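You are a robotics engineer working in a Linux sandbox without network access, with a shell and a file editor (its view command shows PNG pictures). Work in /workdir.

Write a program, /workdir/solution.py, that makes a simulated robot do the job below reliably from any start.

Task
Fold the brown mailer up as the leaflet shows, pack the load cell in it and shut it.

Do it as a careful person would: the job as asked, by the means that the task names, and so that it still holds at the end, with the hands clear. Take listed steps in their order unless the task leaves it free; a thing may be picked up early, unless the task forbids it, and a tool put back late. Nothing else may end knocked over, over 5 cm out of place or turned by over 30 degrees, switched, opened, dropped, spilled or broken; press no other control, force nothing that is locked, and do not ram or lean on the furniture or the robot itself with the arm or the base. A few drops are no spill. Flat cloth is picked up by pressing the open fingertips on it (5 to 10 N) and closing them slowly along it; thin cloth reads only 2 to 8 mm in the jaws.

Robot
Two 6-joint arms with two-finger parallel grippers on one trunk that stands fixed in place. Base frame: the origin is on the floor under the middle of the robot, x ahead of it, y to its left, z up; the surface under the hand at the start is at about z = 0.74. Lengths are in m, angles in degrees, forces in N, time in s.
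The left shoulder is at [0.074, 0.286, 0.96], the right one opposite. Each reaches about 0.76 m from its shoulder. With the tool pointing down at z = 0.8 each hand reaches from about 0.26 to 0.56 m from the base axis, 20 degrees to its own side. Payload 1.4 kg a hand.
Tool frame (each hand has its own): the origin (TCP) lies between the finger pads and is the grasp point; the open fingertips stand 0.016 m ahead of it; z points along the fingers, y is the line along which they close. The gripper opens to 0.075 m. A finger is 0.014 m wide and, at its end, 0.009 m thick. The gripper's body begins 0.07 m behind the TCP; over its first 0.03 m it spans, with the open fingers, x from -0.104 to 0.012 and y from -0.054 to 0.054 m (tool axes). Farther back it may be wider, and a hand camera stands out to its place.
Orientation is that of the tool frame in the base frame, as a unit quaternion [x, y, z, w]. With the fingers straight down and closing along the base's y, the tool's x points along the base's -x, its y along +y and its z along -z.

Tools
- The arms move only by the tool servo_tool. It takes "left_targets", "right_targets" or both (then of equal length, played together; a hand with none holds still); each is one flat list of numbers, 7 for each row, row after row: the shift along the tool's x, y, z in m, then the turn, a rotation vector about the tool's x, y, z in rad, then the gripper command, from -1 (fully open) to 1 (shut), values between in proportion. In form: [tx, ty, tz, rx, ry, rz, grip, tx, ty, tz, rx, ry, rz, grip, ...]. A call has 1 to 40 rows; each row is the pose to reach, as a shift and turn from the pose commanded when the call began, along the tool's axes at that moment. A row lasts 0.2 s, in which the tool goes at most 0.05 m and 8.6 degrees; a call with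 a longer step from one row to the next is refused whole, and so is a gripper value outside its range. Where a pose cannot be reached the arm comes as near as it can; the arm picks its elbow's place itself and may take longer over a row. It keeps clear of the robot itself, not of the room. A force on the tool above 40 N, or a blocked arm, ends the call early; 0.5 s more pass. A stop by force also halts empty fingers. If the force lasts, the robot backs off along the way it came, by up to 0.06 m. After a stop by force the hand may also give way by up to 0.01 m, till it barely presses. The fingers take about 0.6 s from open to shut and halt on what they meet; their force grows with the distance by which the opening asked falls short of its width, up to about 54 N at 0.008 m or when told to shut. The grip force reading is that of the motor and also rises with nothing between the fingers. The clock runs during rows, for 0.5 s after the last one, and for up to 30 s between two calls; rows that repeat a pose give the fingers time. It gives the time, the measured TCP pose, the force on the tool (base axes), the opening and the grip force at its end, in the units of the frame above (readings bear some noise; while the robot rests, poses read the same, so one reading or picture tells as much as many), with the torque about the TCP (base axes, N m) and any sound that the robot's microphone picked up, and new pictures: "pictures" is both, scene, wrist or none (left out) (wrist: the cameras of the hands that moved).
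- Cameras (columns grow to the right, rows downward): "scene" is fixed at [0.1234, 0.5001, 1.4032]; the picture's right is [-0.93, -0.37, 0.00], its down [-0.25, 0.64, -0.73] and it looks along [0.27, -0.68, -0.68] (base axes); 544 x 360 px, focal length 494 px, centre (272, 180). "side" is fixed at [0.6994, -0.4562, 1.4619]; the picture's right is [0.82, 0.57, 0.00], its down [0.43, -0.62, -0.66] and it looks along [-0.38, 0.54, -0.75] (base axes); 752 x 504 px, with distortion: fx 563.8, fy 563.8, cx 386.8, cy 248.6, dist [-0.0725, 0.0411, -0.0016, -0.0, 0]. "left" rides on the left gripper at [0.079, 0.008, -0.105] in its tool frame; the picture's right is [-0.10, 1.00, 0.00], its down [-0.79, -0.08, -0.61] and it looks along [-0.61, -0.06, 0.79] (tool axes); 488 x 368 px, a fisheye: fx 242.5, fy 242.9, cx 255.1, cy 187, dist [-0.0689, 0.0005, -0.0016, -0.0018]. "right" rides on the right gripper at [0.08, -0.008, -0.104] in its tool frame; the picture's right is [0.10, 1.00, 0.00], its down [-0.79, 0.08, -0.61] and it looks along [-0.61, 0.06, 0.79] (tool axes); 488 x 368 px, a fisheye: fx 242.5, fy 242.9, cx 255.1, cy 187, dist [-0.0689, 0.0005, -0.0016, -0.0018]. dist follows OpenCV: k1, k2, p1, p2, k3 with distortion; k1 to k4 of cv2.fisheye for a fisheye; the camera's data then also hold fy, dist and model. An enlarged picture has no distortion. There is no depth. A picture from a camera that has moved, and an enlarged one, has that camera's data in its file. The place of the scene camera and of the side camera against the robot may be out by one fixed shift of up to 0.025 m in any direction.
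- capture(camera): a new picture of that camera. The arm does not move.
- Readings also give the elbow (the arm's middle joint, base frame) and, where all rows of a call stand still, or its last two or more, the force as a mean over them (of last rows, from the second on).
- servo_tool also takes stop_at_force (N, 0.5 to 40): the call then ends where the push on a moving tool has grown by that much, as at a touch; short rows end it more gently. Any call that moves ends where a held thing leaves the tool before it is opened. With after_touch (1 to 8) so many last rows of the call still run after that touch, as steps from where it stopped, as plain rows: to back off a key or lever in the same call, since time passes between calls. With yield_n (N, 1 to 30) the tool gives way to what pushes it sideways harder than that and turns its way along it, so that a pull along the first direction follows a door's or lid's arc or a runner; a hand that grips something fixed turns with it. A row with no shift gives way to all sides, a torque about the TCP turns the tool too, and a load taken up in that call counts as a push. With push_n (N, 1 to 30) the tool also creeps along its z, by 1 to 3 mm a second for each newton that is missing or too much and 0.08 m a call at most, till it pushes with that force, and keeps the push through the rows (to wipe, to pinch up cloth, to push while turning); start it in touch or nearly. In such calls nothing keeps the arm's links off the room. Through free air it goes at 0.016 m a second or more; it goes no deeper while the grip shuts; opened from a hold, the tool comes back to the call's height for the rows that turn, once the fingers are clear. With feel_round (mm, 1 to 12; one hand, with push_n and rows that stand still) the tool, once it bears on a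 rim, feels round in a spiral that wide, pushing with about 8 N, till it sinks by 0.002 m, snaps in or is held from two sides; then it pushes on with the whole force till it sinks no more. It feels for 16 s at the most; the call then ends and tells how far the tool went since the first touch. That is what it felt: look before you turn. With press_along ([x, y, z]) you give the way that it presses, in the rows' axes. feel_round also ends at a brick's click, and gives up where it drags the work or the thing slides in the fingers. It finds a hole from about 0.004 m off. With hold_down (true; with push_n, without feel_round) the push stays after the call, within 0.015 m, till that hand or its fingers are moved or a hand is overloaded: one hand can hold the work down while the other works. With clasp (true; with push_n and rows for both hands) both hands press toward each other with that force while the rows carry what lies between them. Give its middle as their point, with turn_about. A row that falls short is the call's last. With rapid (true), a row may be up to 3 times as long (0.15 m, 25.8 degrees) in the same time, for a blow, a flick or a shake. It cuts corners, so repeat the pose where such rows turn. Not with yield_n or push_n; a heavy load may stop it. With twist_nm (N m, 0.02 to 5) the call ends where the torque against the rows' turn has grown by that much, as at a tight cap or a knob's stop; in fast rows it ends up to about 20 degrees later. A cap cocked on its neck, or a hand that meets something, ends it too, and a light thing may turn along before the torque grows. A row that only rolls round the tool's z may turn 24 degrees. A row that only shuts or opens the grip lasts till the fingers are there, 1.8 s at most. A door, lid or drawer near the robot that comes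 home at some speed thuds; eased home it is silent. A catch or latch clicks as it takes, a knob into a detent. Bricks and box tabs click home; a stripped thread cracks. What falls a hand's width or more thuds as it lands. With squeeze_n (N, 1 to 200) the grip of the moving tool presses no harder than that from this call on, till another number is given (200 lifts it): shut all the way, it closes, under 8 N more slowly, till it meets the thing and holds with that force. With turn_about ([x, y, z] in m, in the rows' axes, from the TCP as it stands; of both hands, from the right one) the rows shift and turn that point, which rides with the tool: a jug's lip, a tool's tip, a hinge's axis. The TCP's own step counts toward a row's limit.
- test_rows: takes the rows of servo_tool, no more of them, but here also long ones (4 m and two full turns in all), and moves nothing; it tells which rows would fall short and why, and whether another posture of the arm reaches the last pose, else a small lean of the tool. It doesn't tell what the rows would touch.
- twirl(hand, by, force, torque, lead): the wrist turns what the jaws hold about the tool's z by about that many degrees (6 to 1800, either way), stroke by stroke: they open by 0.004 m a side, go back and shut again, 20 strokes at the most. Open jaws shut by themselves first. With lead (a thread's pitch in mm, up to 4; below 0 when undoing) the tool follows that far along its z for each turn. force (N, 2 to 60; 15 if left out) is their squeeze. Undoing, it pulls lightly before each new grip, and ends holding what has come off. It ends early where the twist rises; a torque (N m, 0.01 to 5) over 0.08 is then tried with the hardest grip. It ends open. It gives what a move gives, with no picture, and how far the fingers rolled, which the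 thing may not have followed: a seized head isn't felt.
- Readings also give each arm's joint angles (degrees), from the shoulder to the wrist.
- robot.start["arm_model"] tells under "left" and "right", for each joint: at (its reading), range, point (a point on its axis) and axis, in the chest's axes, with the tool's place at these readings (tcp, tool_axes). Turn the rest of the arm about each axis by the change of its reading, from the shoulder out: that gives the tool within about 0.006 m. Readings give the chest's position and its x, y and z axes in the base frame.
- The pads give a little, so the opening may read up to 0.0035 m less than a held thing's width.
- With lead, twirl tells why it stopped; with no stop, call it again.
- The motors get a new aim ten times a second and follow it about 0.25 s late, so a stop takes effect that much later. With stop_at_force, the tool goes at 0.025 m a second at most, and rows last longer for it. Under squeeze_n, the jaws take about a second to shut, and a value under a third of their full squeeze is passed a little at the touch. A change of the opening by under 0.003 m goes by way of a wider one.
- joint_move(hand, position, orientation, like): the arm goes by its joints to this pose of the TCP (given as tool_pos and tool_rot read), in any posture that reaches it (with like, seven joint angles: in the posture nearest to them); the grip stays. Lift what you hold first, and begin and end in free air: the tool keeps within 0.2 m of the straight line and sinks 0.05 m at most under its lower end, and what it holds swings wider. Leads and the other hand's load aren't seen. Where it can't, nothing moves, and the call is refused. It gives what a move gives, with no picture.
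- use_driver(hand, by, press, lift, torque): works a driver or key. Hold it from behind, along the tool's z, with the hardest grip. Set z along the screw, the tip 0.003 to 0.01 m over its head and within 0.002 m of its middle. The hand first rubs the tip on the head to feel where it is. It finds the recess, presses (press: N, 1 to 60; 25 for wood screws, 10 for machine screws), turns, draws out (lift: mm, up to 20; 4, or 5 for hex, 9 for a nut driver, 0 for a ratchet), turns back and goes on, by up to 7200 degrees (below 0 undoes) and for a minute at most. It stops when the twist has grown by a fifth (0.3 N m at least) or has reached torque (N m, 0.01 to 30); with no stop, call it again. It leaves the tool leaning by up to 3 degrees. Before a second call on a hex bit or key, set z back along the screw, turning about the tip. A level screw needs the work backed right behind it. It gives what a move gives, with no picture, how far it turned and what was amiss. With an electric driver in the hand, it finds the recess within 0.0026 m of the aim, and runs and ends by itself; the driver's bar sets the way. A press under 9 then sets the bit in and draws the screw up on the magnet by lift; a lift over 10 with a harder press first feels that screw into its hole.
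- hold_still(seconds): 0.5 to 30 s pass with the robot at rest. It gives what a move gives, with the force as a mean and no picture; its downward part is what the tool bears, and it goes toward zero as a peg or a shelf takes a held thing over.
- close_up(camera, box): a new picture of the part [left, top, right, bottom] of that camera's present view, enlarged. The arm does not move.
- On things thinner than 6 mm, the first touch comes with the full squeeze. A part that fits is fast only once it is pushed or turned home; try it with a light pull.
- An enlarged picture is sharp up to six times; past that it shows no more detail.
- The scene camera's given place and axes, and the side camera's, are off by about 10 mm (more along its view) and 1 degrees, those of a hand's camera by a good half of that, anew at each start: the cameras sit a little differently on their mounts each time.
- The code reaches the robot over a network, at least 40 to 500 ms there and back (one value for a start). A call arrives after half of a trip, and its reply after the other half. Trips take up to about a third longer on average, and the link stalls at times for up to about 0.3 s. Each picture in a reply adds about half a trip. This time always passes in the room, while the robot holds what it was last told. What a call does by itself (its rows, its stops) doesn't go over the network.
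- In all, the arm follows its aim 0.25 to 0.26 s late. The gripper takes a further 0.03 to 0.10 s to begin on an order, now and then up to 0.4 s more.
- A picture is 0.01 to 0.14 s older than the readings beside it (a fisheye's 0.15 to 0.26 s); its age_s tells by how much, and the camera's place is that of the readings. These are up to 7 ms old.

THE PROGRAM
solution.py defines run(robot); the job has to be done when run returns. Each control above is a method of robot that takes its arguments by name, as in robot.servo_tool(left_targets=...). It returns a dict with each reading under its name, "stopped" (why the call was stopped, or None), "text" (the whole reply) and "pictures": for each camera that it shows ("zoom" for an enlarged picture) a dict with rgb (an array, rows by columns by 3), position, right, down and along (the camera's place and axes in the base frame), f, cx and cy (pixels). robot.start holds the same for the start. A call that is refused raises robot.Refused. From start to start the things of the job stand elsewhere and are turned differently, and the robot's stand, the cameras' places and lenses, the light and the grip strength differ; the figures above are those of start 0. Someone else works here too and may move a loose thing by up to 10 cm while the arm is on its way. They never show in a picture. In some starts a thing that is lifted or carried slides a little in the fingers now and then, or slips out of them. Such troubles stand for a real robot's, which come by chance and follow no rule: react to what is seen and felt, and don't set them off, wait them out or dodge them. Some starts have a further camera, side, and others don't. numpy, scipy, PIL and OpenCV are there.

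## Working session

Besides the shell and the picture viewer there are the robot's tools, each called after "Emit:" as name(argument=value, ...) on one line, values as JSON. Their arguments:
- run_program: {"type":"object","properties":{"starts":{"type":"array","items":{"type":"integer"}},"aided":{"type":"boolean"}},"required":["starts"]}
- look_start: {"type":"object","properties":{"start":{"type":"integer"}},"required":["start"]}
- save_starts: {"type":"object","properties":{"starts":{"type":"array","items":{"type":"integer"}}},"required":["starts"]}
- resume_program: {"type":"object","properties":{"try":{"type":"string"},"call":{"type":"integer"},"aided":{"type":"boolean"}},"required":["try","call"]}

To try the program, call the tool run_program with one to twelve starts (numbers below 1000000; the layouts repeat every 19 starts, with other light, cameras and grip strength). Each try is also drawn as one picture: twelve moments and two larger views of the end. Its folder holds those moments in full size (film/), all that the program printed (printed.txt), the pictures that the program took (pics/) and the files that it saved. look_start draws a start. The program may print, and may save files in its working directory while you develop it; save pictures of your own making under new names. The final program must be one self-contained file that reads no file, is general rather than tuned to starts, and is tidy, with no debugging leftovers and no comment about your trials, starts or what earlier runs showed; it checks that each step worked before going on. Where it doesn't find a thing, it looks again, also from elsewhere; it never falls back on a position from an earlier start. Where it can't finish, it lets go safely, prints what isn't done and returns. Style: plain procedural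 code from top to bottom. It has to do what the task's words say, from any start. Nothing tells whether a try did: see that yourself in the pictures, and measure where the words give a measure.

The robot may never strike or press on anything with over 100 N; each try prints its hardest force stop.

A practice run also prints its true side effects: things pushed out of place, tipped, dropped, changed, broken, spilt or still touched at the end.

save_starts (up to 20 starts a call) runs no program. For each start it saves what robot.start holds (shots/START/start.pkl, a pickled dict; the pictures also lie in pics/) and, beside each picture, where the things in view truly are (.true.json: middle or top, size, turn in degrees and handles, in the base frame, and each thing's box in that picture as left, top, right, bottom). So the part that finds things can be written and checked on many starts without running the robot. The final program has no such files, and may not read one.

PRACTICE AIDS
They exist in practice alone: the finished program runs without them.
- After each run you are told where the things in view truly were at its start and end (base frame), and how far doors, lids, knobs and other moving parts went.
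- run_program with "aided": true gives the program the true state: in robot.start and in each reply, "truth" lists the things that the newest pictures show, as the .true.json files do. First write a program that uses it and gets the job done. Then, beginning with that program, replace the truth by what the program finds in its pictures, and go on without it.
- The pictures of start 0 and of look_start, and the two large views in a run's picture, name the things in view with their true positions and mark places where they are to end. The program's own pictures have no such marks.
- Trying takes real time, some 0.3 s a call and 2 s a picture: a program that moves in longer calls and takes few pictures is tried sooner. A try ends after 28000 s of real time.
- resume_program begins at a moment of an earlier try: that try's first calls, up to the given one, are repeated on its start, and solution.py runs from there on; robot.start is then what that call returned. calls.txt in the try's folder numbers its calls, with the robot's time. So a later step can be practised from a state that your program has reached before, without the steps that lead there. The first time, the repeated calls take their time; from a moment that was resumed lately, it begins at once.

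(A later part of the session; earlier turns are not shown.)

```bash
cd /workdir; cat src/p3.py
```

```text
# ---------------------------------------------------------------- key poses

END = np.array([0, 0, 17.5])        # between the fingertips
X, Y, Z = np.eye(3)
FLOOR_PLAN = on_table(0, 0, 0)
NUDGES = [spin(2 * unit(np.array(axis))) for axis in product((-1, 0, 1), repeat=3)]
DETOURS = [(0, 0, 0), (0, 0, 35), (0, 40, 15), (-40, 0, 20), (0, 0, 80), (0, 80, 40), (-50, 50, 60)]
DECK = np.array([[0, 0, 860]]), np.array([[207, 410, 25]])      # the robot's own deck, as a box
DECK_EDGES = np.array(list(product([207], range(-410, 411, 20), (835, 885))))


def key(place, turn, point=END, gap=0, push=(0, 0, 0), frame=None):
    """A point of the tool at a place in the mailer's frame, with the hand's turn, its gap and its push."""
    return {'frame': S['mailer'] if frame is None else frame, 'place': np.array(place, float), 'turn': turn,
            'point': np.array(point, float), 'gap': gap, 'push': np.array(push, float)}


def key_at(tool, gap):
    return key((0, 0, 0), np.eye(3), (0, 0, 0), gap, frame=tool)


def vary(k, by=(0, 0, 0), **changes):
    return {**k, 'place': k['place'] + by, **changes}


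def eased(k, by=(0, 0, 0), **changes):
    return vary(k, by, push=np.zeros(3), **changes)


def backed(k, distance, up=0):
    return eased(k, up * Z - distance * k['turn'][:, 2])


def tilted(k, pivot, turn, by=(0, 0, 0)):
    """This key, turned about a point of the mailer and shifted."""
    return vary(k, frame=k['frame'] @ pose(pivot - turn @ pivot + by, turn))


def key_pose(k):
    return k['frame'] @ pose(k['place'] - k['turn'] @ k['point'], k['turn'])


def lean(camera, towards, by):
    """Fingers down and the camera at one azimuth; then the hand leant over towards another."""
    return rz(towards) @ ry(by) @ rz(camera - towards) @ rx(180)


def tip(turn, way, gap=0, finger=None):
    """The point of the fingertips that leads that way; with finger, of the finger on that side alone."""
    x, y, _ = np.tanh(8 * turn.T @ way)
    if finger is None:
        return np.array([7 * x, (gap / 2 + 7.5) * y, END[2]])
    return np.array([7 * x, np.sign(turn[:, 1] @ finger) * (gap / 2 + 3.75) + 3.75 * y, END[2]])


def on_panel(name, x, y, angles, off=0):
    """A point of the flat blank's underside, or that far off it, as it lies now; and the way it folds."""
    frame = panel_frames(angles)[name]
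    return apply(frame, [x, y, -CARD / 2 - off]), frame[:3, 2]


def touch(name, x, y, angles, turn, off=0, force=0, gap=0, finger=None):
    place, way = on_panel(name, x, y, angles, off)
    return key(place, turn, tip(turn, way, gap, finger), gap, force * way)


def fingertips(hand, point=END):
    return apply(inv(S['mailer']) @ tool_pose(hand), point)


def joints_for(hand, k):
    """The joint angles to ask for, so that the soft arm comes to this key and pushes as it says; and their margin."""
    q, margin = inverse(hand, key_pose(k))
    if k['push'].any():
        q = q + np.degrees(jacobian(hand, q, k['point']).T @ k['frame'][:3, :3] @ k['push'] / STIFFNESS)
    q = q - S['offsets'][hand]
    return q, min(margin + 3, inverse(hand, forward(hand, q))[1], (q - LIMITS[:, 0]).min(), (LIMITS[:, 1] - q).min())


def command(hand, k):
    """The pose to ask for at this key. At the edge of the arm's reach, the hand is turned as little as will do."""
    for _ in range(12):
        q, margin = joints_for(hand, k)
        if margin > 2:
            return forward(hand, q)
        k = max((vary(k, turn=turn @ k['turn']) for turn in NUDGES), key=lambda trial: joints_for(hand, trial)[1])
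    raise Trouble(f'the {hand} hand cannot reach')


def leeway(hand, k):
    """The least room that the arm has at this key: to its limits, the deck, the table and what stands there."""
    tool, area = key_pose(k), S['area']
    q, margin = joints_for(hand, k)
    if margin < -4:
        return 3 * margin
    corners = hand_corners(tool, k['gap'])
    every, body = corners.reshape(-1, 3), corners[10:].reshape(-1, 3)
    _, y, height = (body - TABLE * Z).T
    beyond_tape = np.maximum(height - 190, (height - (area['tape'] - 50 - y)) / 1.4)
    leaflet = area['far'] + 0.3 * (every[:, 2] - TABLE) - every[:, 0]
    deck = [min(box_distance(hand_corners(there, k['gap']).reshape(-1, 3), *DECK),
                box_distance(apply(inv(there), DECK_EDGES), *hand_boxes(k['gap'])))
            for there in (tool, forward(hand, q))]
    return min(3 * margin, *deck, height.min() + 5, beyond_tape.min() + 10, leaflet.min())


def between_arms(hand, tool, gap):
    """The distance from this arm, with its tool at this pose, to the other arm."""
    other = OTHER[hand]
    arms = [(tool, gap, arm_points(hand, tool)), (tool_pose(other), opening(other), arm_points(other, tool_pose(other)))]
    distances = [norm(arms[0][2][:, None] - arms[1][2], axis=2).min() - 2 * ARM_RADIUS]
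    for (mine, my_gap, _), (theirs, their_gap, balls) in (arms, arms[::-1]):
        corners = hand_corners(theirs, their_gap).reshape(-1, 3)
        distances += [box_distance(apply(inv(mine), corners), *hand_boxes(my_gap)),
                      box_distance(apply(inv(mine), balls), *hand_boxes(my_gap)) - ARM_RADIUS]
    return min(distances)


def room_by_card(k):
    places, _, owners = COARSE_RIM
    card = place_points(placed_panels(inv(key_pose(k)) @ S['mailer'], S['angles']), places, owners)
    return box_distance(card, *hand_boxes(k['gap']))


def room_beside(hand, k):
    """The distance from this key's arm to the other arm, and from its hand to the mailer."""
    return min(room_by_card(k), between_arms(hand, key_pose(k), k['gap']))


def room_for(hand, keys):
    return min(leeway(hand, k) for k in keys)


# ---------------------------------------------------------------- motion

def note(reply):
    S['reply'] = reply
    S['clicked'] |= 'click' in str(reply.get('heard'))
    return reply


def set_aim(hand, aim):
    """Go to this pose by the joints, which also settles what the commanded pose is after a stop."""
    try:
        note(S['robot'].joint_move(hand=hand, position=(aim[:3, 3] / 1000).tolist(),
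                                   orientation=Rotation.from_matrix(aim[:3, :3]).as_quat().tolist()))
        S['aim'][hand] = aim
        S['adrift'].discard(hand)
    except S['robot'].Refused:
        S['aim'][hand] = reading(hand)
        S['adrift'].add(hand)


def play(paths, **options):
    """Run a list of (pose, gap) rows for each hand named."""
    length = max(map(len, paths.values()))
    paths = {hand: rows + rows[-1:] * (length - len(rows)) for hand, rows in paths.items()}
    count, targets = min(length, 40), {}
    for hand, rows in paths.items():
        steps = [(inv(S['aim'][hand]) @ aim, gap) for aim, gap in rows[:count]]
        targets[hand + '_targets'] = [float(x) for step, gap in steps for x in (
            *step[:3, 3] / 1000, *np.radians(spin_of(step[:3, :3])), np.clip(1 - gap / 37.5, -1, 1))]
    try:
        reply = note(S['robot'].servo_tool(pictures='none', **targets, **options))
    except S['robot'].Refused as refusal:
        raise Trouble(f'a move was refused: {refusal}')
    stop = reply['stopped']
    if stop and 'left the tool' not in stop:        # card that gives way in the jaws is told as a lost hold
        for hand in HANDS:
            S['gap'][hand] = opening(hand)
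            set_aim(hand, reading(hand))
        raise Trouble(stop)
    done = int(stop.split('row ')[1].split()[0]) if stop else count
    for hand, rows in paths.items():
        S['aim'][hand], S['gap'][hand] = rows[done - 1]
    for hand in HANDS:
        if stop or any(name.startswith(hand) and 'out of reach' in name for name in reply):
            set_aim(hand, S['aim'][hand])
    done -= bool(stop)
    if done < length:
        return play({hand: rows[done:] for hand, rows in paths.items()}, **options)
    return reply


def straight_rows(hand, keys, step=30, turn=7, hold=0):
    rows, start, gap = [], S['aim'][hand], S['gap'][hand]
    for k in keys:
        goal = command(hand, k)
        shift, swing = goal[:3, 3] - start[:3, 3], spin_of(start[:3, :3].T @ goal[:3, :3])
        count = max(1, int(np.ceil(max(norm(shift) / step, norm(swing) / turn))))
        rows += [(pose(start[:3, 3] + u * shift, start[:3, :3] @ spin(u * swing)), gap + u * (k['gap'] - gap))
                 for u in np.arange(1, count + 1) / count]
        start, gap = goal, k['gap']
    return rows + rows[-1:] * hold


def move(hand, *keys, step=30, turn=7, hold=0, **options):
    return play({hand: straight_rows(hand, keys, step, turn, hold)}, **options)


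def move_both(keys, step=30, turn=7, hold=0, **options):
    return play({hand: straight_rows(hand, [k], step, turn, hold) for hand, k in keys.items()}, **options)


def settle(hand, k, way, **options):
    """Go to this key, and make up for what the joints' friction leaves the hand short of it along one way."""
    asked = k
    for _ in range(3):
        move(hand, asked, hold=2, **options)
        error = (apply(inv(k['frame']) @ tool_pose(hand), k['point']) - k['place']) @ way
        if abs(error) < 2:
            break
        asked = vary(asked, -np.clip(error, -5, 5) * way)


def press_through(hand, keys, forces, steady=None):
    """Go from key to key, pushing harder along each one's way where the hand lags; gives the last lag.

    A key for the other hand makes that one steady the work and push the opposite way.
    """
    forces = list(forces)
    for k in keys:
        while True:
            push = forces[0] * k['way']
            both = {hand: vary(k, push=k['push'] + push)}
            if steady:
                both[OTHER[hand]] = vary(steady, push=steady['push'] - push * [0.8, 0.8, 0])
            move_both(both, step=12, hold=1)
            lag = (k['place'] - fingertips(hand, k['point'])) @ k['way']
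            if lag < 3 or len(forces) == 1:
                break
            forces.pop(0)
    return lag


def travel(hand, k, hold=1, **options):
    """Through free air, with all joints turning evenly; the path is raised or bowed out where it lacks room."""
    start, goal = S['aim'][hand], command(hand, k)
    a, b = inverse(hand, start)[0], inverse(hand, goal)[0]

    def along(u, detour):
        here = forward(hand, a + u * (b - a)) if u < 1 else goal.copy()
        here[2, 3] = max(here[2, 3], start[2, 3] + u * (goal[2, 3] - start[2, 3]))
        here[:3, 3] += min(1, 1.5 * sin(180 * u)) * np.array(detour) * [1, -SIDE[hand], 1]
        return here

    def room(detour):
        keys = [key_at(corrected(hand, along(u, detour)), max(k['gap'], S['gap'][hand]))
                for u in np.linspace(0.1, 0.9, 9)]
        return min(12, *[min(room_beside(hand, there), 2 * leeway(hand, there) - 6) for there in keys])

    detour = DETOURS[0]
    if S['mailer'] is not None and room(detour) < 12:
        detour = max(DETOURS, key=lambda detour: room(detour) - norm(detour) / 30)
    rows, last = [], start
    for u in np.linspace(0, 1, 201):
        here = along(u, detour)
        change = inv(last) @ here
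        if u == 1 or norm(change[:3, 3]) > 36 or np.trace(change[:3, :3]) < 1 + 2 * cos(6.5):
            rows.append((here, k['gap']))
            last = here
    play({hand: rows + rows[-1:] * hold}, **options)
    if hand in S['adrift']:
        set_aim(hand, goal)


def wait(seconds):
    note(S['robot'].hold_still(seconds=seconds))


def park_key(hand):
    return key((280, -360 * SIDE[hand], 250), lean(180, 0, 0), END, 75, frame=FLOOR_PLAN)


def park(hand):
    travel(hand, park_key(hand), 0, squeeze_n=200)


def pinch_shut(hand, k, what, squeeze=45):
    """Close the fingers at this key and make sure that one sheet of card is between them."""
    move(hand, eased(k, gap=0), hold=1, squeeze_n=squeeze)
    if not 0.7 < opening(hand) < 4.5:
        raise Trouble(f'the {hand} hand missed the {what}')


def stand_back():
    """Open the fingers a little, draw them out along their own length and take both hands away."""
    S['holds'].clear()
    for hand in HANDS:
        try:
            k = key_at(tool_pose(hand), min(opening(hand) + 20, 75))
            if k['frame'][2, 3] < TABLE + 190:
                move(hand, k, hold=2, squeeze_n=200)
                out = backed(k, 60)
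                move(hand, out, step=15)
                move(hand, vary(out, k['frame'][2, :3] * 60))
            park(hand)
        except Trouble:
            set_aim(hand, key_pose(park_key(hand)))


# ---------------------------------------------------------------- looking

LOCKED, SPRUNG = (90, 80, 100), (50, 52, 65)        # a side wall's outer, top and inner crease
SIDE_STATES = (LOCKED, SPRUNG, (52, 50, 2), (45, 3, 2), (0, 0, 0))


def towards_shoulder(hand, place):
    return azimuth(shoulder(hand)[:2] - place[:2])


def sight_keys(hand, target, options, least=25):
    """Of these (camera, towards, by, distance), those from which the hand can look at a place on the table."""
    home = towards_shoulder(hand, target)
    for camera, towards, by, distance in options:
        point = S['mounts'][hand][:3, 3] + distance * np.array([-sin(22), 0, cos(22)])
        k = key(target - TABLE * Z, lean(home + camera, home + towards, by), point, 75, frame=FLOOR_PLAN)
        if leeway(hand, k) > least and (S['mailer'] is None or room_beside(hand, k) > 35):
            yield k


def glance(hand):
    return make_view(hand, S['robot'].capture(camera=hand)['pictures'][hand])


def snapshot(hand, k):
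    travel(hand, k, 2, squeeze_n=200)
    return glance(hand)


def expect(spread, **angles):
    """Note the angles that creases should now have, and how far off they may be."""
    S['angles'].update(angles)
    S['unsure'].update(dict.fromkeys(angles, spread))


def suspect(*states):
    """Note other states, as crease angles, in which the mailer may be found."""
    S['maybe'] = states


def side_state(hand, bends):
    return dict(zip([name + TAG[hand] for name in ('outer', 'top', 'inner')], bends))


def fit_mailer(view, slack):
    """The share of the silhouette that agrees, the pose and the crease angles that suit this view best."""
    loose = ('front', 'back', 'lid', 'flap', 'outerL', 'outerR', 'wingL', 'wingR')
    sides = [side_state(hand, bends) for hand in S['unheard'] for bends in SIDE_STATES]
    fits = []
    for state in ({}, *S['maybe'], *sides):
        spreads = {**{name: 5 for name in loose if S['angles'][name]}, **S['unsure'], **dict.fromkeys(state, 7)}
        score, frame, angles = rough_fit(view, S['mailer'], {**S['angles'], **state}, spreads, slack)
        frame, angles, share = fine_fit(view, frame, angles, list(spreads))
        fits.append((score + 10000 * share - 150 * bool(state), share, on_table(*planar(frame)), angles))
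    return max(fits, key=lambda fit: fit[0])[1:]


def look(hand, slack=10):
    """Measure the mailer's pose and its doubtful creases with this hand's camera; in doubt, from elsewhere too."""
    s, seen, fits = SIDE[hand], [], []
    target = apply(S['mailer'], [0, 10, 35 if S['angles']['back'] > 30 else 0])
    options = [(s * camera, s * towards, by, distance) for distance in (280, 330, 390)
               for camera, towards in ((40, 10), (10, 10), (40, 40), (-30, -10), (-70, 0), (80, 0))
               for by in (12, 25, 0, 40)]
    for k in sight_keys(hand, target, options):
        if all(norm(key_pose(k)[:3, 3] - place) > 45 for place in seen):
            seen.append(key_pose(k)[:3, 3])
            view = snapshot(hand, k)
            fits.append((*fit_mailer(view, slack), view))
            if fits[-1][0] < 0.6:
                fits.append((*fit_mailer(view, 40), view))
            if fits[-1][0] > 0.86 - 0.06 * len(seen) or len(seen) == 3:
                break
    share, frame, angles, view = max(fits, key=lambda fit: fit[0], default=(0, None, None, None))
    if share < 0.6:
        raise Trouble('the mailer cannot be made out')
    S.update(mailer=frame, angles=angles, unsure={}, maybe=())
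    return view


def survey():
    """Raise the hands, and find the blank and the free part of the table."""
    for hand in HANDS:
        k = key_at(reading(hand), 75)
        move(hand, backed(k, max(TABLE + 250 - k['frame'][2, 3], 0)))
        park(hand)
        set_aim(hand, S['aim'][hand])
    for inwards, by in ((60, 0), (170, 10), (120, 25)):
        views = [snapshot(hand, vary(park_key(hand), (3 * by, SIDE[hand] * inwards, 0), turn=lean(180, 180, by)))
                 for hand in HANDS]
        S['area'] = find_work_area(views)
        frame, share = max(map(find_blank, views), key=lambda found: found[1]) if S['area'] else (None, 0)
        if share > 0.55:
            S['mailer'] = frame
            return
    raise Trouble('the blank is not in sight')


def spread_out(hand, keys, count):
    """So many of these keys, as unlike in the arm's joints as can be, in an order that keeps moves short."""
    joints = np.array([inverse(hand, key_pose(k))[0] for k in keys]) * [2, 2, 2, 1, 1, 0.6]
    chosen = [0]
    while len(chosen) < min(count, len(keys)):
        chosen.append(norm(joints[:, None] - joints[chosen], axis=2).min(1).argmax())
    return [keys[i] for i in sorted(chosen, key=lambda i: joints[i, 5])]


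def find_fingertip(grey, guess):
    left, top = np.round(guess).astype(int) - [30, 32]
    window = cv2.resize(grey[top:top + 80, left:left + 60], None, fx=4, fy=4, interpolation=cv2.INTER_CUBIC)
    threshold = (np.percentile(window[-40:], 15) + np.percentile(window[:100], 40)) / 2
    _, labels, stats, _ = cv2.connectedComponentsWithStats(np.uint8(window < threshold))
    rows, columns = np.nonzero(labels == 1 + stats[1:, cv2.CC_STAT_AREA].argmax())
    return np.array([columns[rows < rows.min() + 6].mean() + 0.5, rows.min() + 0.5]) / 4 - 0.5 + [left, top]


def solve_calibration(sightings):
    """Joint offsets and camera mounts with which all views agree on one blank that lies on the table."""
    open_tips = np.array([[5, -38.5, 16], [5, 38.5, 16]])
    lenses, tips = {view['hand']: view['lens'] for view, _ in sightings}, {}
    for hand in HANDS:
        grey = np.median([view['grey'] for view, _ in sightings if view['hand'] == hand], 0)
        guesses = project(lenses[hand], apply(inv(S['stated mounts'][hand]), open_tips))
        tips[hand] = np.array([find_fingertip(grey, guess) for guess in guesses])
    spread = np.array([30, 30, 6] + ([2] * 6 + [6, 6, 9] + [0.6] * 3) * 2)

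    def unpack(v):
        parts = dict(zip(HANDS, v[3:].reshape(2, 12)))
        return (S['mailer'] @ pose([v[0], v[1], 0], rz(v[2])), {hand: parts[hand][:6] for hand in HANDS},
                {hand: S['stated mounts'][hand] @ twist(parts[hand][6:]) for hand in HANDS})

    def residuals(v):
        frame, offsets, mounts = unpack(v)
        errors = []
        for view, seen in sightings:
            tool = forward(view['hand'], view['joints'] + offsets[view['hand']])
            error, end = tool @ mounts[view['hand']] @ seen @ inv(frame), apply(tool, END)
            errors += [*(apply(error, end) - end), *spin_of(error[:3, :3]) * 4]
        for hand in HANDS:
            errors += list(3 * (project(lenses[hand], apply(inv(mounts[hand]), open_tips)) - tips[hand]).ravel())
        return np.r_[errors, 0.7 * v / spread]

    result = least_squares(residuals, np.zeros(27), loss='soft_l1', f_scale=1.5, x_scale=spread)
    return *unpack(result.x), abs(result.fun[:6 * len(sightings)]).max()


def calibrate():
    """Use the flat blank as a target, to learn how far joints and cameras are from what they read."""
    options = [(towards + camera, towards, by, distance) for distance, camera, towards, by in
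               product((260, 320), (0, -50, 50), (0, -45, 45), (10, -5, 25, 40))]
    sightings = []
    for hand, count in (('left', 6), ('right', 6), ('left', 1)):
        park(OTHER[hand])
        keys = list(sight_keys(hand, apply(S['mailer'], [0, 35, 0]), options))
        for k in spread_out(hand, keys, count) if keys else []:
            view = snapshot(hand, k)
            frame, _, share = fine_fit(view, find_blank(view)[0], {}, [], level=False)
            if share > 0.75:
                sightings.append((view, inv(camera_pose(view)) @ frame))
                S['mailer'] = on_table(*planar(frame))
    views = [view for view, _ in sightings]
    if any(sum(view['hand'] == hand for view in views) < 4 for hand in HANDS):
        raise Trouble('too few good views of the blank')
    frame, offsets, mounts, worst = solve_calibration(sightings)
    if worst > 8:
        raise Trouble('the views of the blank do not agree')
    S.update(mailer=frame, offsets=offsets, mounts=mounts)
    S['area'] = find_work_area(views) or S['area']
    S['cell'] = find_disc(views, cell_ground(), CELL_HEIGHT)[0]


def cell_ground():
    area, xs, ys = S['area'], GRID[:, 0, 0], GRID[0, :, 1]
    return GRID[(xs > area['near'] - 30) & (xs < area['far'] + 20)][:, (ys > area['tape'] - 190) & (ys < area['left'] + 30)]


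def cell_seen_near(view, place, within, least=0.6):
    """Whether this view shows the cell's top so near to a place; if so, the cell's place is brought up to date."""
    reach = within + 42
    grid = place + np.mgrid[-reach:reach + 1, -reach:reach + 1].transpose(1, 2, 0)
    spot, score = find_disc([view], grid, CELL_HEIGHT)
    found = score > least and norm(spot - place) < within
    if found:
        S['cell'] = spot
    return found


def look_for_cell(hand):
    """Find the cell's top from close by; if it is not where it was, search the table and look again."""
    options = [(camera, 0, by, distance) for distance in (230, 290, 350) for by in (0, 12, 25, 40)
               for camera in (45, -45, 0, 90, -90)]
    middle = np.array([(S['area']['near'] + S['area']['far']) / 2, S['area']['tape'] + 60])
    for overview in (False, False, True, False):
        place = middle if overview else S['cell']
        k = next(sight_keys(hand, np.r_[place, TABLE + CELL_HEIGHT], options[40:] if overview else options), None)
        if k:
            view = snapshot(hand, k)
            if cell_seen_near(view, place, 25):
                return
            S['cell'] = find_disc([view], cell_ground(), CELL_HEIGHT)[0]
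    raise Trouble('the load cell is not in sight')
```

```bash
cd /workdir; cat src/p1.py; cat tr.sh; cat dev/fw.py; cat dev/x_side.py; cat dev/x_lid.py
```

```text
"""Fold a flat mailer (FEFCO 0427) as its leaflet shows, pack the load cell in it and shut it.

Lengths are in mm, angles in degrees, forces in N. The mailer's own frame lies under the middle of its
base, with x to its right, y towards the lid and z up. The hand cameras find the mailer and the angles of
its creases by fitting a model of it to their pictures; the same fit checks each fold.
"""
from functools import lru_cache
from itertools import product

import cv2
import numpy as np
from numpy.linalg import inv, norm
from scipy.optimize import least_squares
from scipy.spatial.transform import Rotation

HANDS = ('left', 'right')
OTHER = {'left': 'right', 'right': 'left'}
SIDE = {'left': -1, 'right': 1}     # the side of the mailer that a hand works on
TAG = {'left': 'L', 'right': 'R'}
TABLE = 740
CARD = 2.8
CELL_RADIUS, CELL_HEIGHT, CELL_WEIGHT = 26, 36, 4

S = {}                              # all that the program knows of the robot and the room


class Trouble(Exception):
    """A step did not go as meant."""


# ---------------------------------------------------------------- geometry

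def cos(a):
    return np.cos(np.radians(a))


def sin(a):
    return np.sin(np.radians(a))


def rx(a):
    c, s = cos(a), sin(a)
    return np.array([[1, 0, 0], [0, c, -s], [0, s, c]])


def ry(a):
    c, s = cos(a), sin(a)
    return np.array([[c, 0, s], [0, 1, 0], [-s, 0, c]])


def rz(a):
    c, s = cos(a), sin(a)
    return np.array([[c, -s, 0], [s, c, 0], [0, 0, 1]])


def spin(vector):
    return cv2.Rodrigues(np.radians(np.array(vector, float)))[0]


def spin_of(turn):
    return np.degrees(Rotation.from_matrix(turn).as_rotvec())


def pose(place, turn=np.eye(3)):
    matrix = np.eye(4)
    matrix[:3, :3], matrix[:3, 3] = turn, place
    return matrix


def twist(v):
    return pose(v[:3], spin(v[3:6]))


def apply(matrix, points):
    return np.asarray(points) @ matrix[:3, :3].T + matrix[:3, 3]


def on_table(x, y, yaw):
    return pose([x, y, TABLE], rz(yaw))


def azimuth(v):
    return np.degrees(np.arctan2(v[1], v[0]))


def planar(frame):
    return np.array([frame[0, 3], frame[1, 3], azimuth(frame[:3, 0])])


def wrap(a):
    return (a + 180) % 360 - 180


def unit(v):
    return v / (norm(v, axis=-1, keepdims=True) + 1e-9)


# ---------------------------------------------------------------- the arms

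LIMITS = np.array([[-148, 173], [-88, 118], [2, 175], [-88, 88], [2, 178], [-118, 118]], float)
STIFFNESS = np.array([80, 80, 80, 10, 10, 10]) * 1000.0     # N mm a radian
LINKS = np.array([[0, 0, 264], [-60, 0, 245], [0, 0, 74]])
WRIST_TO_TOOL = np.array([44.1, 0, 166.3])
ARM_RADIUS = 42


def shoulder(hand):
    return np.array([60, -300 * SIDE[hand], 960])


def forward(hand, q):
    """The tool's pose at these joint angles."""
    s = SIDE[hand]
    turn = rz(s * q[0])
    place = shoulder(hand) + turn @ [20, 0, 0]
    for angle, link in zip(q[1:4], LINKS):
        turn = turn @ ry(angle)
        place = place + turn @ link
    turn = turn @ rx(s * (q[4] - 90)) @ rz(s * q[5])
    return pose(place + turn @ WRIST_TO_TOOL, turn)


def inverse(hand, tool):
    """The joint angles for this pose of the tool, and how far they stay from the arm's limits."""
    s = SIDE[hand]
    wrist = tool[:3, 3] - tool[:3, :3] @ WRIST_TO_TOOL - shoulder(hand)
    heading = azimuth(wrist)
    turn = rz(-heading) @ tool[:3, :3]
    pitch = azimuth([turn[2, 2], turn[0, 2]]) % 360
    roll = -np.degrees(np.arcsin(np.clip(turn[1, 2], -1, 1)))
    rest = rx(-roll) @ ry(-pitch) @ turn
    out = np.hypot(*wrist[:2]) - 20 - LINKS[2, 2] * sin(pitch)
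    up = wrist[2] - LINKS[2, 2] * cos(pitch)
    upper, fore = norm(LINKS[:2], axis=1)
    stretch = (out ** 2 + up ** 2 - upper ** 2 - fore ** 2) / (2 * upper * fore)
    bend = np.degrees(np.arccos(np.clip(stretch, -1, 1)))
    lift = azimuth([up, out]) - azimuth([upper + fore * cos(bend), fore * sin(bend)])
    elbow = bend + azimuth([LINKS[1, 2], -LINKS[1, 0]])
    q = np.array([s * heading, lift, elbow, pitch - lift - elbow, 90 + s * roll, s * azimuth(rest[:, 0])])
    return q, min((q - LIMITS[:, 0]).min(), (LIMITS[:, 1] - q).min(), (0.985 - stretch) * 200)


def jacobian(hand, q, point):
    here = apply(forward(hand, q), point)
    moved = [apply(forward(hand, q + 0.01 * step), point) for step in np.eye(6)]
    return (np.array(moved) - here).T / np.radians(0.01)


@lru_cache
def hand_boxes(gap):
    """The hand as boxes in the tool's frame (middles and half sizes): fingers, body, wrist and camera."""
    slices = ((-7, 4, 17, 7.5), (-20, -8, 4, 8.5), (-34, -20, -8, 11), (-52, -32, -20, 15),
              (-78, -44, -32, 20), (-104, -64, -44, 23))
    boxes = [(x, 8, *sorted([s * gap / 2, s * (gap / 2 + thick)]), z0, z1)
             for x, z0, z1, thick in slices for s in (-1, 1)]
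    boxes += [(-104, 12, -54, 54, -86, -64), (-98, -14, -29, 29, -112, -86), (-73, -15, -29, 29, -240, -112),
              (-15, 80, -12, 12, -122, -110), (72, 104, -22, 22, -131, -99)]
    boxes = np.reshape(boxes, (-1, 3, 2))
    return boxes.mean(2), np.ptp(boxes, axis=2) / 2


def arm_points(hand, tool):
    """Middles of balls that make up the forearm and the wrist."""
    q = inverse(hand, tool)[0]
    turn = rz(SIDE[hand] * q[0])
    joints = [shoulder(hand) + turn @ [20, 0, 0]]
    for angle, link in zip(q[1:4], LINKS):
        turn = turn @ ry(angle)
        joints.append(joints[-1] + turn @ link)
    return np.array([*np.linspace(joints[1], joints[2], 7), joints[3] + turn @ [-65, 0, 0],
                     joints[3] + turn @ [-50, 0, -45]])


def hand_corners(tool, gap):
    middles, halves = hand_boxes(gap)
    return apply(tool, middles[:, None] + halves[:, None] * np.array(list(product((-1, 1), repeat=3))))


def box_distance(points, middles, halves):
    outside = abs(points[:, None] - middles) - halves
    return (norm(np.maximum(outside, 0), axis=2) + np.minimum(outside.max(2), 0)).min()


def reading(hand):
    reply = S['reply']
    return pose(np.array(reply[hand + '_tool_pos']) * 1000,
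                Rotation.from_quat(reply[hand + '_tool_rot']).as_matrix())


def corrected(hand, tool):
    """Where the tool truly is when it reads so, by the calibrated joint offsets."""
    return forward(hand, inverse(hand, tool)[0] + S['offsets'][hand])


def tool_pose(hand):
    return corrected(hand, reading(hand))


def opening(hand):
    return S['reply'][hand + '_opening'] * 1000


# ---------------------------------------------------------------- the mailer

def mirror(outline):
    return [(-x, y) for x, y in outline[::-1]]


def lay_out_panels():
    """Each panel of the flat blank: its parent, a point and the axis of its crease, and its outline."""
    middle = {
        'base': (None, 0, 1, [(73.2, -44), (73.2, 44)]),
        'front': ('base', -44, -1, [(0.1, -81.5), (5.4, -83), (9.4, -86.9), (10.9, -92.4), (70.2, -92.4),
                                    (70.2, -44)]),
        'back': ('base', 44, 1, [(70.2, 44), (70.2, 93.2)]),
        'lid': ('back', 93.2, 1, [(62.3, 93.2), (62.3, 177.6)]),
        'flap': ('lid', 177.6, 1, [(57.2, 177.6), (57.2, 199), (55.6, 207), (51, 213.8), (44.3, 218.4),
                                   (36.2, 220)])}
    paired = {
        'outer': ('base', 73.2, [(73.2, -44), (79, -45.4), (122.3, -45.4), (122.3, 45.4), (79, 45.4),
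                                 (73.2, 44)]),
        'top': ('outer', 122.3, [(122.3, -41.2), (129.2, -41.2), (129.2, 41.2), (122.3, 41.2)]),
        'inner': ('top', 129.2, [(129.2, -41.2), (175.7, -38.4), (175.7, -10), (178.7, -8), (178.7, 8),
                                 (175.7, 10), (175.7, 38.4), (129.2, 41.2)]),
        'frontear': ('front', 70.2, [(70.2, -90.2), (84.5, -89.5), (109.6, -75), (109.6, -50.5), (106, -47),
                                     (70.2, -47)]),
        'backear': ('back', 70.2, [(70.2, 47), (106, 47), (109.6, 50.5), (109.6, 75.5), (84.5, 90),
                                   (70.2, 90.8)]),
        'wing': ('lid', 62.3, [(62.3, 95.8), (69, 97), (76, 101), (83, 107), (89.5, 113.5), (96, 122),
                               (101.8, 131.5), (101.8, 157), (62.3, 170.5)])}
    panels = {name: (parent, np.array([0, y, 0]), np.array([way, 0, 0]), np.array(half + mirror(half)))
              for name, (parent, y, way, half) in middle.items()}
    for (name, (parent, x, outline)), hand in product(paired.items(), HANDS):
        s, tag = SIDE[hand], TAG[hand]
        panels[name + tag] = (parent if parent in middle else parent + tag, np.array([s * x, 0, 0]),
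                              np.array([0, -s, 0]), np.array(outline if s > 0 else mirror(outline)))
    return panels


def rim_points(spacing):
    """Points all along the panels' outlines: place, the step along the outline there, and the panel."""
    places, steps, owners = [], [], []
    for index, (_, _, _, outline) in enumerate(PANELS.values()):
        outline = np.c_[outline, np.zeros(len(outline))]
        for a, b in zip(outline, np.roll(outline, -1, 0)):
            count = max(1, int(norm(b - a) / spacing))
            places += [a + (b - a) * (i + 0.5) / count for i in range(count)]
            steps += [(b - a) / count] * count
            owners += [index] * count
    return np.array(places), np.array(steps), np.array(owners)


PANELS = lay_out_panels()
FINE_RIM, COARSE_RIM = rim_points(4), rim_points(10)
STENCIL_ORIGIN = np.array([200, 150])
STENCILS = np.array([cv2.fillPoly(np.zeros((800, 800), np.uint8),
                                  [np.int32((outline + STENCIL_ORIGIN) * 16)], 1, shift=3)
                     for _, _, _, outline in PANELS.values()])


def panel_frames(angles):
    """For each panel, the pose that takes it from the flat blank to its place at these crease angles."""
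    frames = {'base': pose([0, 0, CARD / 2])}
    for name, (parent, point, axis, _) in PANELS.items():
        if parent:
            turn = spin(axis * angles.get(name, 0))
            frames[name] = frames[parent] @ pose(point - turn @ point, turn)
    return frames


def placed_panels(frame, angles):
    return frame @ np.array(list(panel_frames(angles).values()))


def place_points(frames, points, owners):
    return np.einsum('nij,nj->ni', frames[owners, :3, :3], points) + frames[owners, :3, 3]


def first_hit(frames, points, faces):
    """Where rays from the origin first meet card; 1 is at the given points, infinity is nowhere."""
    back = inv(frames)
    eye, rays = back[:, :3, 3], points @ back[:, :3, :3].transpose(0, 2, 1)
    nearest = np.full(len(points), np.inf)
    for face in faces:
        along = (face - eye[:, 2:]) / np.where(abs(rays[..., 2]) < 1e-6, 1e-6, rays[..., 2])
        spot = np.clip((eye[:, None, :2] + along[..., None] * rays[..., :2] + STENCIL_ORIGIN) * 2 + 0.5, 0, 799)
        column, row = spot.astype(int).transpose(2, 0, 1)
        met = (STENCILS[np.arange(len(frames))[:, None], row, column] > 0) & (along > 0)
        nearest = np.minimum(nearest, np.where(met, along, np.inf).min(0))
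    return nearest


#!/bin/bash
# tr.sh RUNDIR names... : trace lines with only these angles
d=$(ls -d runs/$1* | tail -1); shift
python3 - "$d" "$@" <<'P'
import sys,re
for l in open(sys.argv[1]+'/out.txt'):
    p=l.rstrip().split('|')
    if len(p)==3:
        a=dict(x.split('=') for x in p[1].split());print(re.sub(' +',' ',p[0]),*[f'{n}={a.get(n,"-")}' for n in sys.argv[2:]],re.sub(' +',' ',p[2]))
    else: print(l.rstrip()[:170].replace('the commanded pose is now the measured one',''))
P
import sys,glob,pickle
exec(open('/workdir/dev/ld.py').read())
for spec in sys.argv[1:]:
    r,a,b,*H=spec.split(':');LOG=pickle.load(open(rundir(r)+'/log.pkl','rb'));print('##',r)
    for i,e in enumerate(LOG[:-1]):
        if not int(a)<=e[0]<=int(b) or 'left_tool_pos' not in e[2] or e[1][-1] in('snapshot','park','set_aim','stand_back'): continue
        S.update(e[4]);S['reply']=e[2];aim=LOG[i+1][3]
        h={'l':'left','r':'right'}[H[0]] if H else min(HANDS,key=lambda h:reading(h)[2,3])
        q=inverse(h,reading(h))[0];tau=STIFFNESS*np.radians(inverse(h,aim[h])[0]-q);J=jacobian(h,q,END);W=np.diag(1/np.sqrt(STIFFNESS))
        F=S['mailer'][:3,:3].T@np.linalg.lstsq(W@J.T,W@tau,rcond=None)[0]
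        T=inv(S['mailer'])@tool_pose(h);g=opening(h);tips=apply(T,[[0,-g/2-4,17.5],[0,g/2+4,17.5]]);tips=tips[tips[:,1].argsort()]
        print(e[0],e[1][-1][:6],h[0],*tips,'g%.1f'%g,'Fest',F,'read',S['mailer'][:3,:3].T@np.array(e[2][h+'_wrist_force']),*(['q',q] if len(H)>1 else []),'STOP' if e[2]['stopped'] else '')


LAYS={0:(294,-34),1:(427,62),2:(384,-75),3:(433,135),4:(444,128),5:(508,215),6:(283,232),7:(331,88),8:(351,118),9:(247,26),10:(400,43),11:(316,95),12:(390,60),13:(402,144),14:(245,207),15:(331,99),16:(356,103),17:(491,187),18:(419,126)}
_seat, _drawn, _run, VAR = seat_tab, seat_with_lid_drawn, run, {}
def seat_tab(hand):
    if VAR.get('miss') != hand: _seat(hand)
def seat_with_lid_drawn(hand):
    if VAR.get('miss') == hand:
        VAR['miss'] = None; say('   (forced miss)'); return
    _drawn(hand)
def run(robot):
    t = [t for t in robot.start['truth'] if t['name'] == 'brown mailer'][0]
    lay = min(LAYS, key=lambda i: norm(np.array(LAYS[i]) - np.array(t['centre'][:2]) * 1000))
    VAR['miss'] = {0: 'left', 13: 'left', 6: 'right', 11: 'right'}.get(lay)
    say('layout', lay, VAR)
    _run(robot)


LAYS={0:(294,-34),1:(427,62),2:(384,-75),3:(433,135),4:(444,128),5:(508,215),6:(283,232),7:(331,88),8:(351,118),9:(247,26),10:(400,43),11:(316,95),12:(390,60),13:(402,144),14:(245,207),15:(331,99),16:(356,103),17:(491,187),18:(419,126)}
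_tuck, _run, VAR = tuck_flap_in, run, {}
def tuck_flap_in():
    if VAR.get('miss'):
        VAR['miss'] = False; say('   (forced miss)')
        expect(8, front=82, back=90); expect(14, lid=92, flap=86); suspect({'lid': 50, 'flap': 50})
        move('left', lid_top_key(30, 0, 70, 3), hold=2, squeeze_n=200)
        move('left', *[lid_top_key(l, 0, 75, 4) for l in (45, 60, 74)], step=8)
        return
    _tuck()
def run(robot):
    t = [t for t in robot.start['truth'] if t['name'] == 'brown mailer'][0]
    lay = min(LAYS, key=lambda i: norm(np.array(LAYS[i]) - np.array(t['centre'][:2]) * 1000))
    VAR['miss'] = lay in MISS
    say('layout', lay, VAR)
    _run(robot)
MISS = (1, 7, 12)
```

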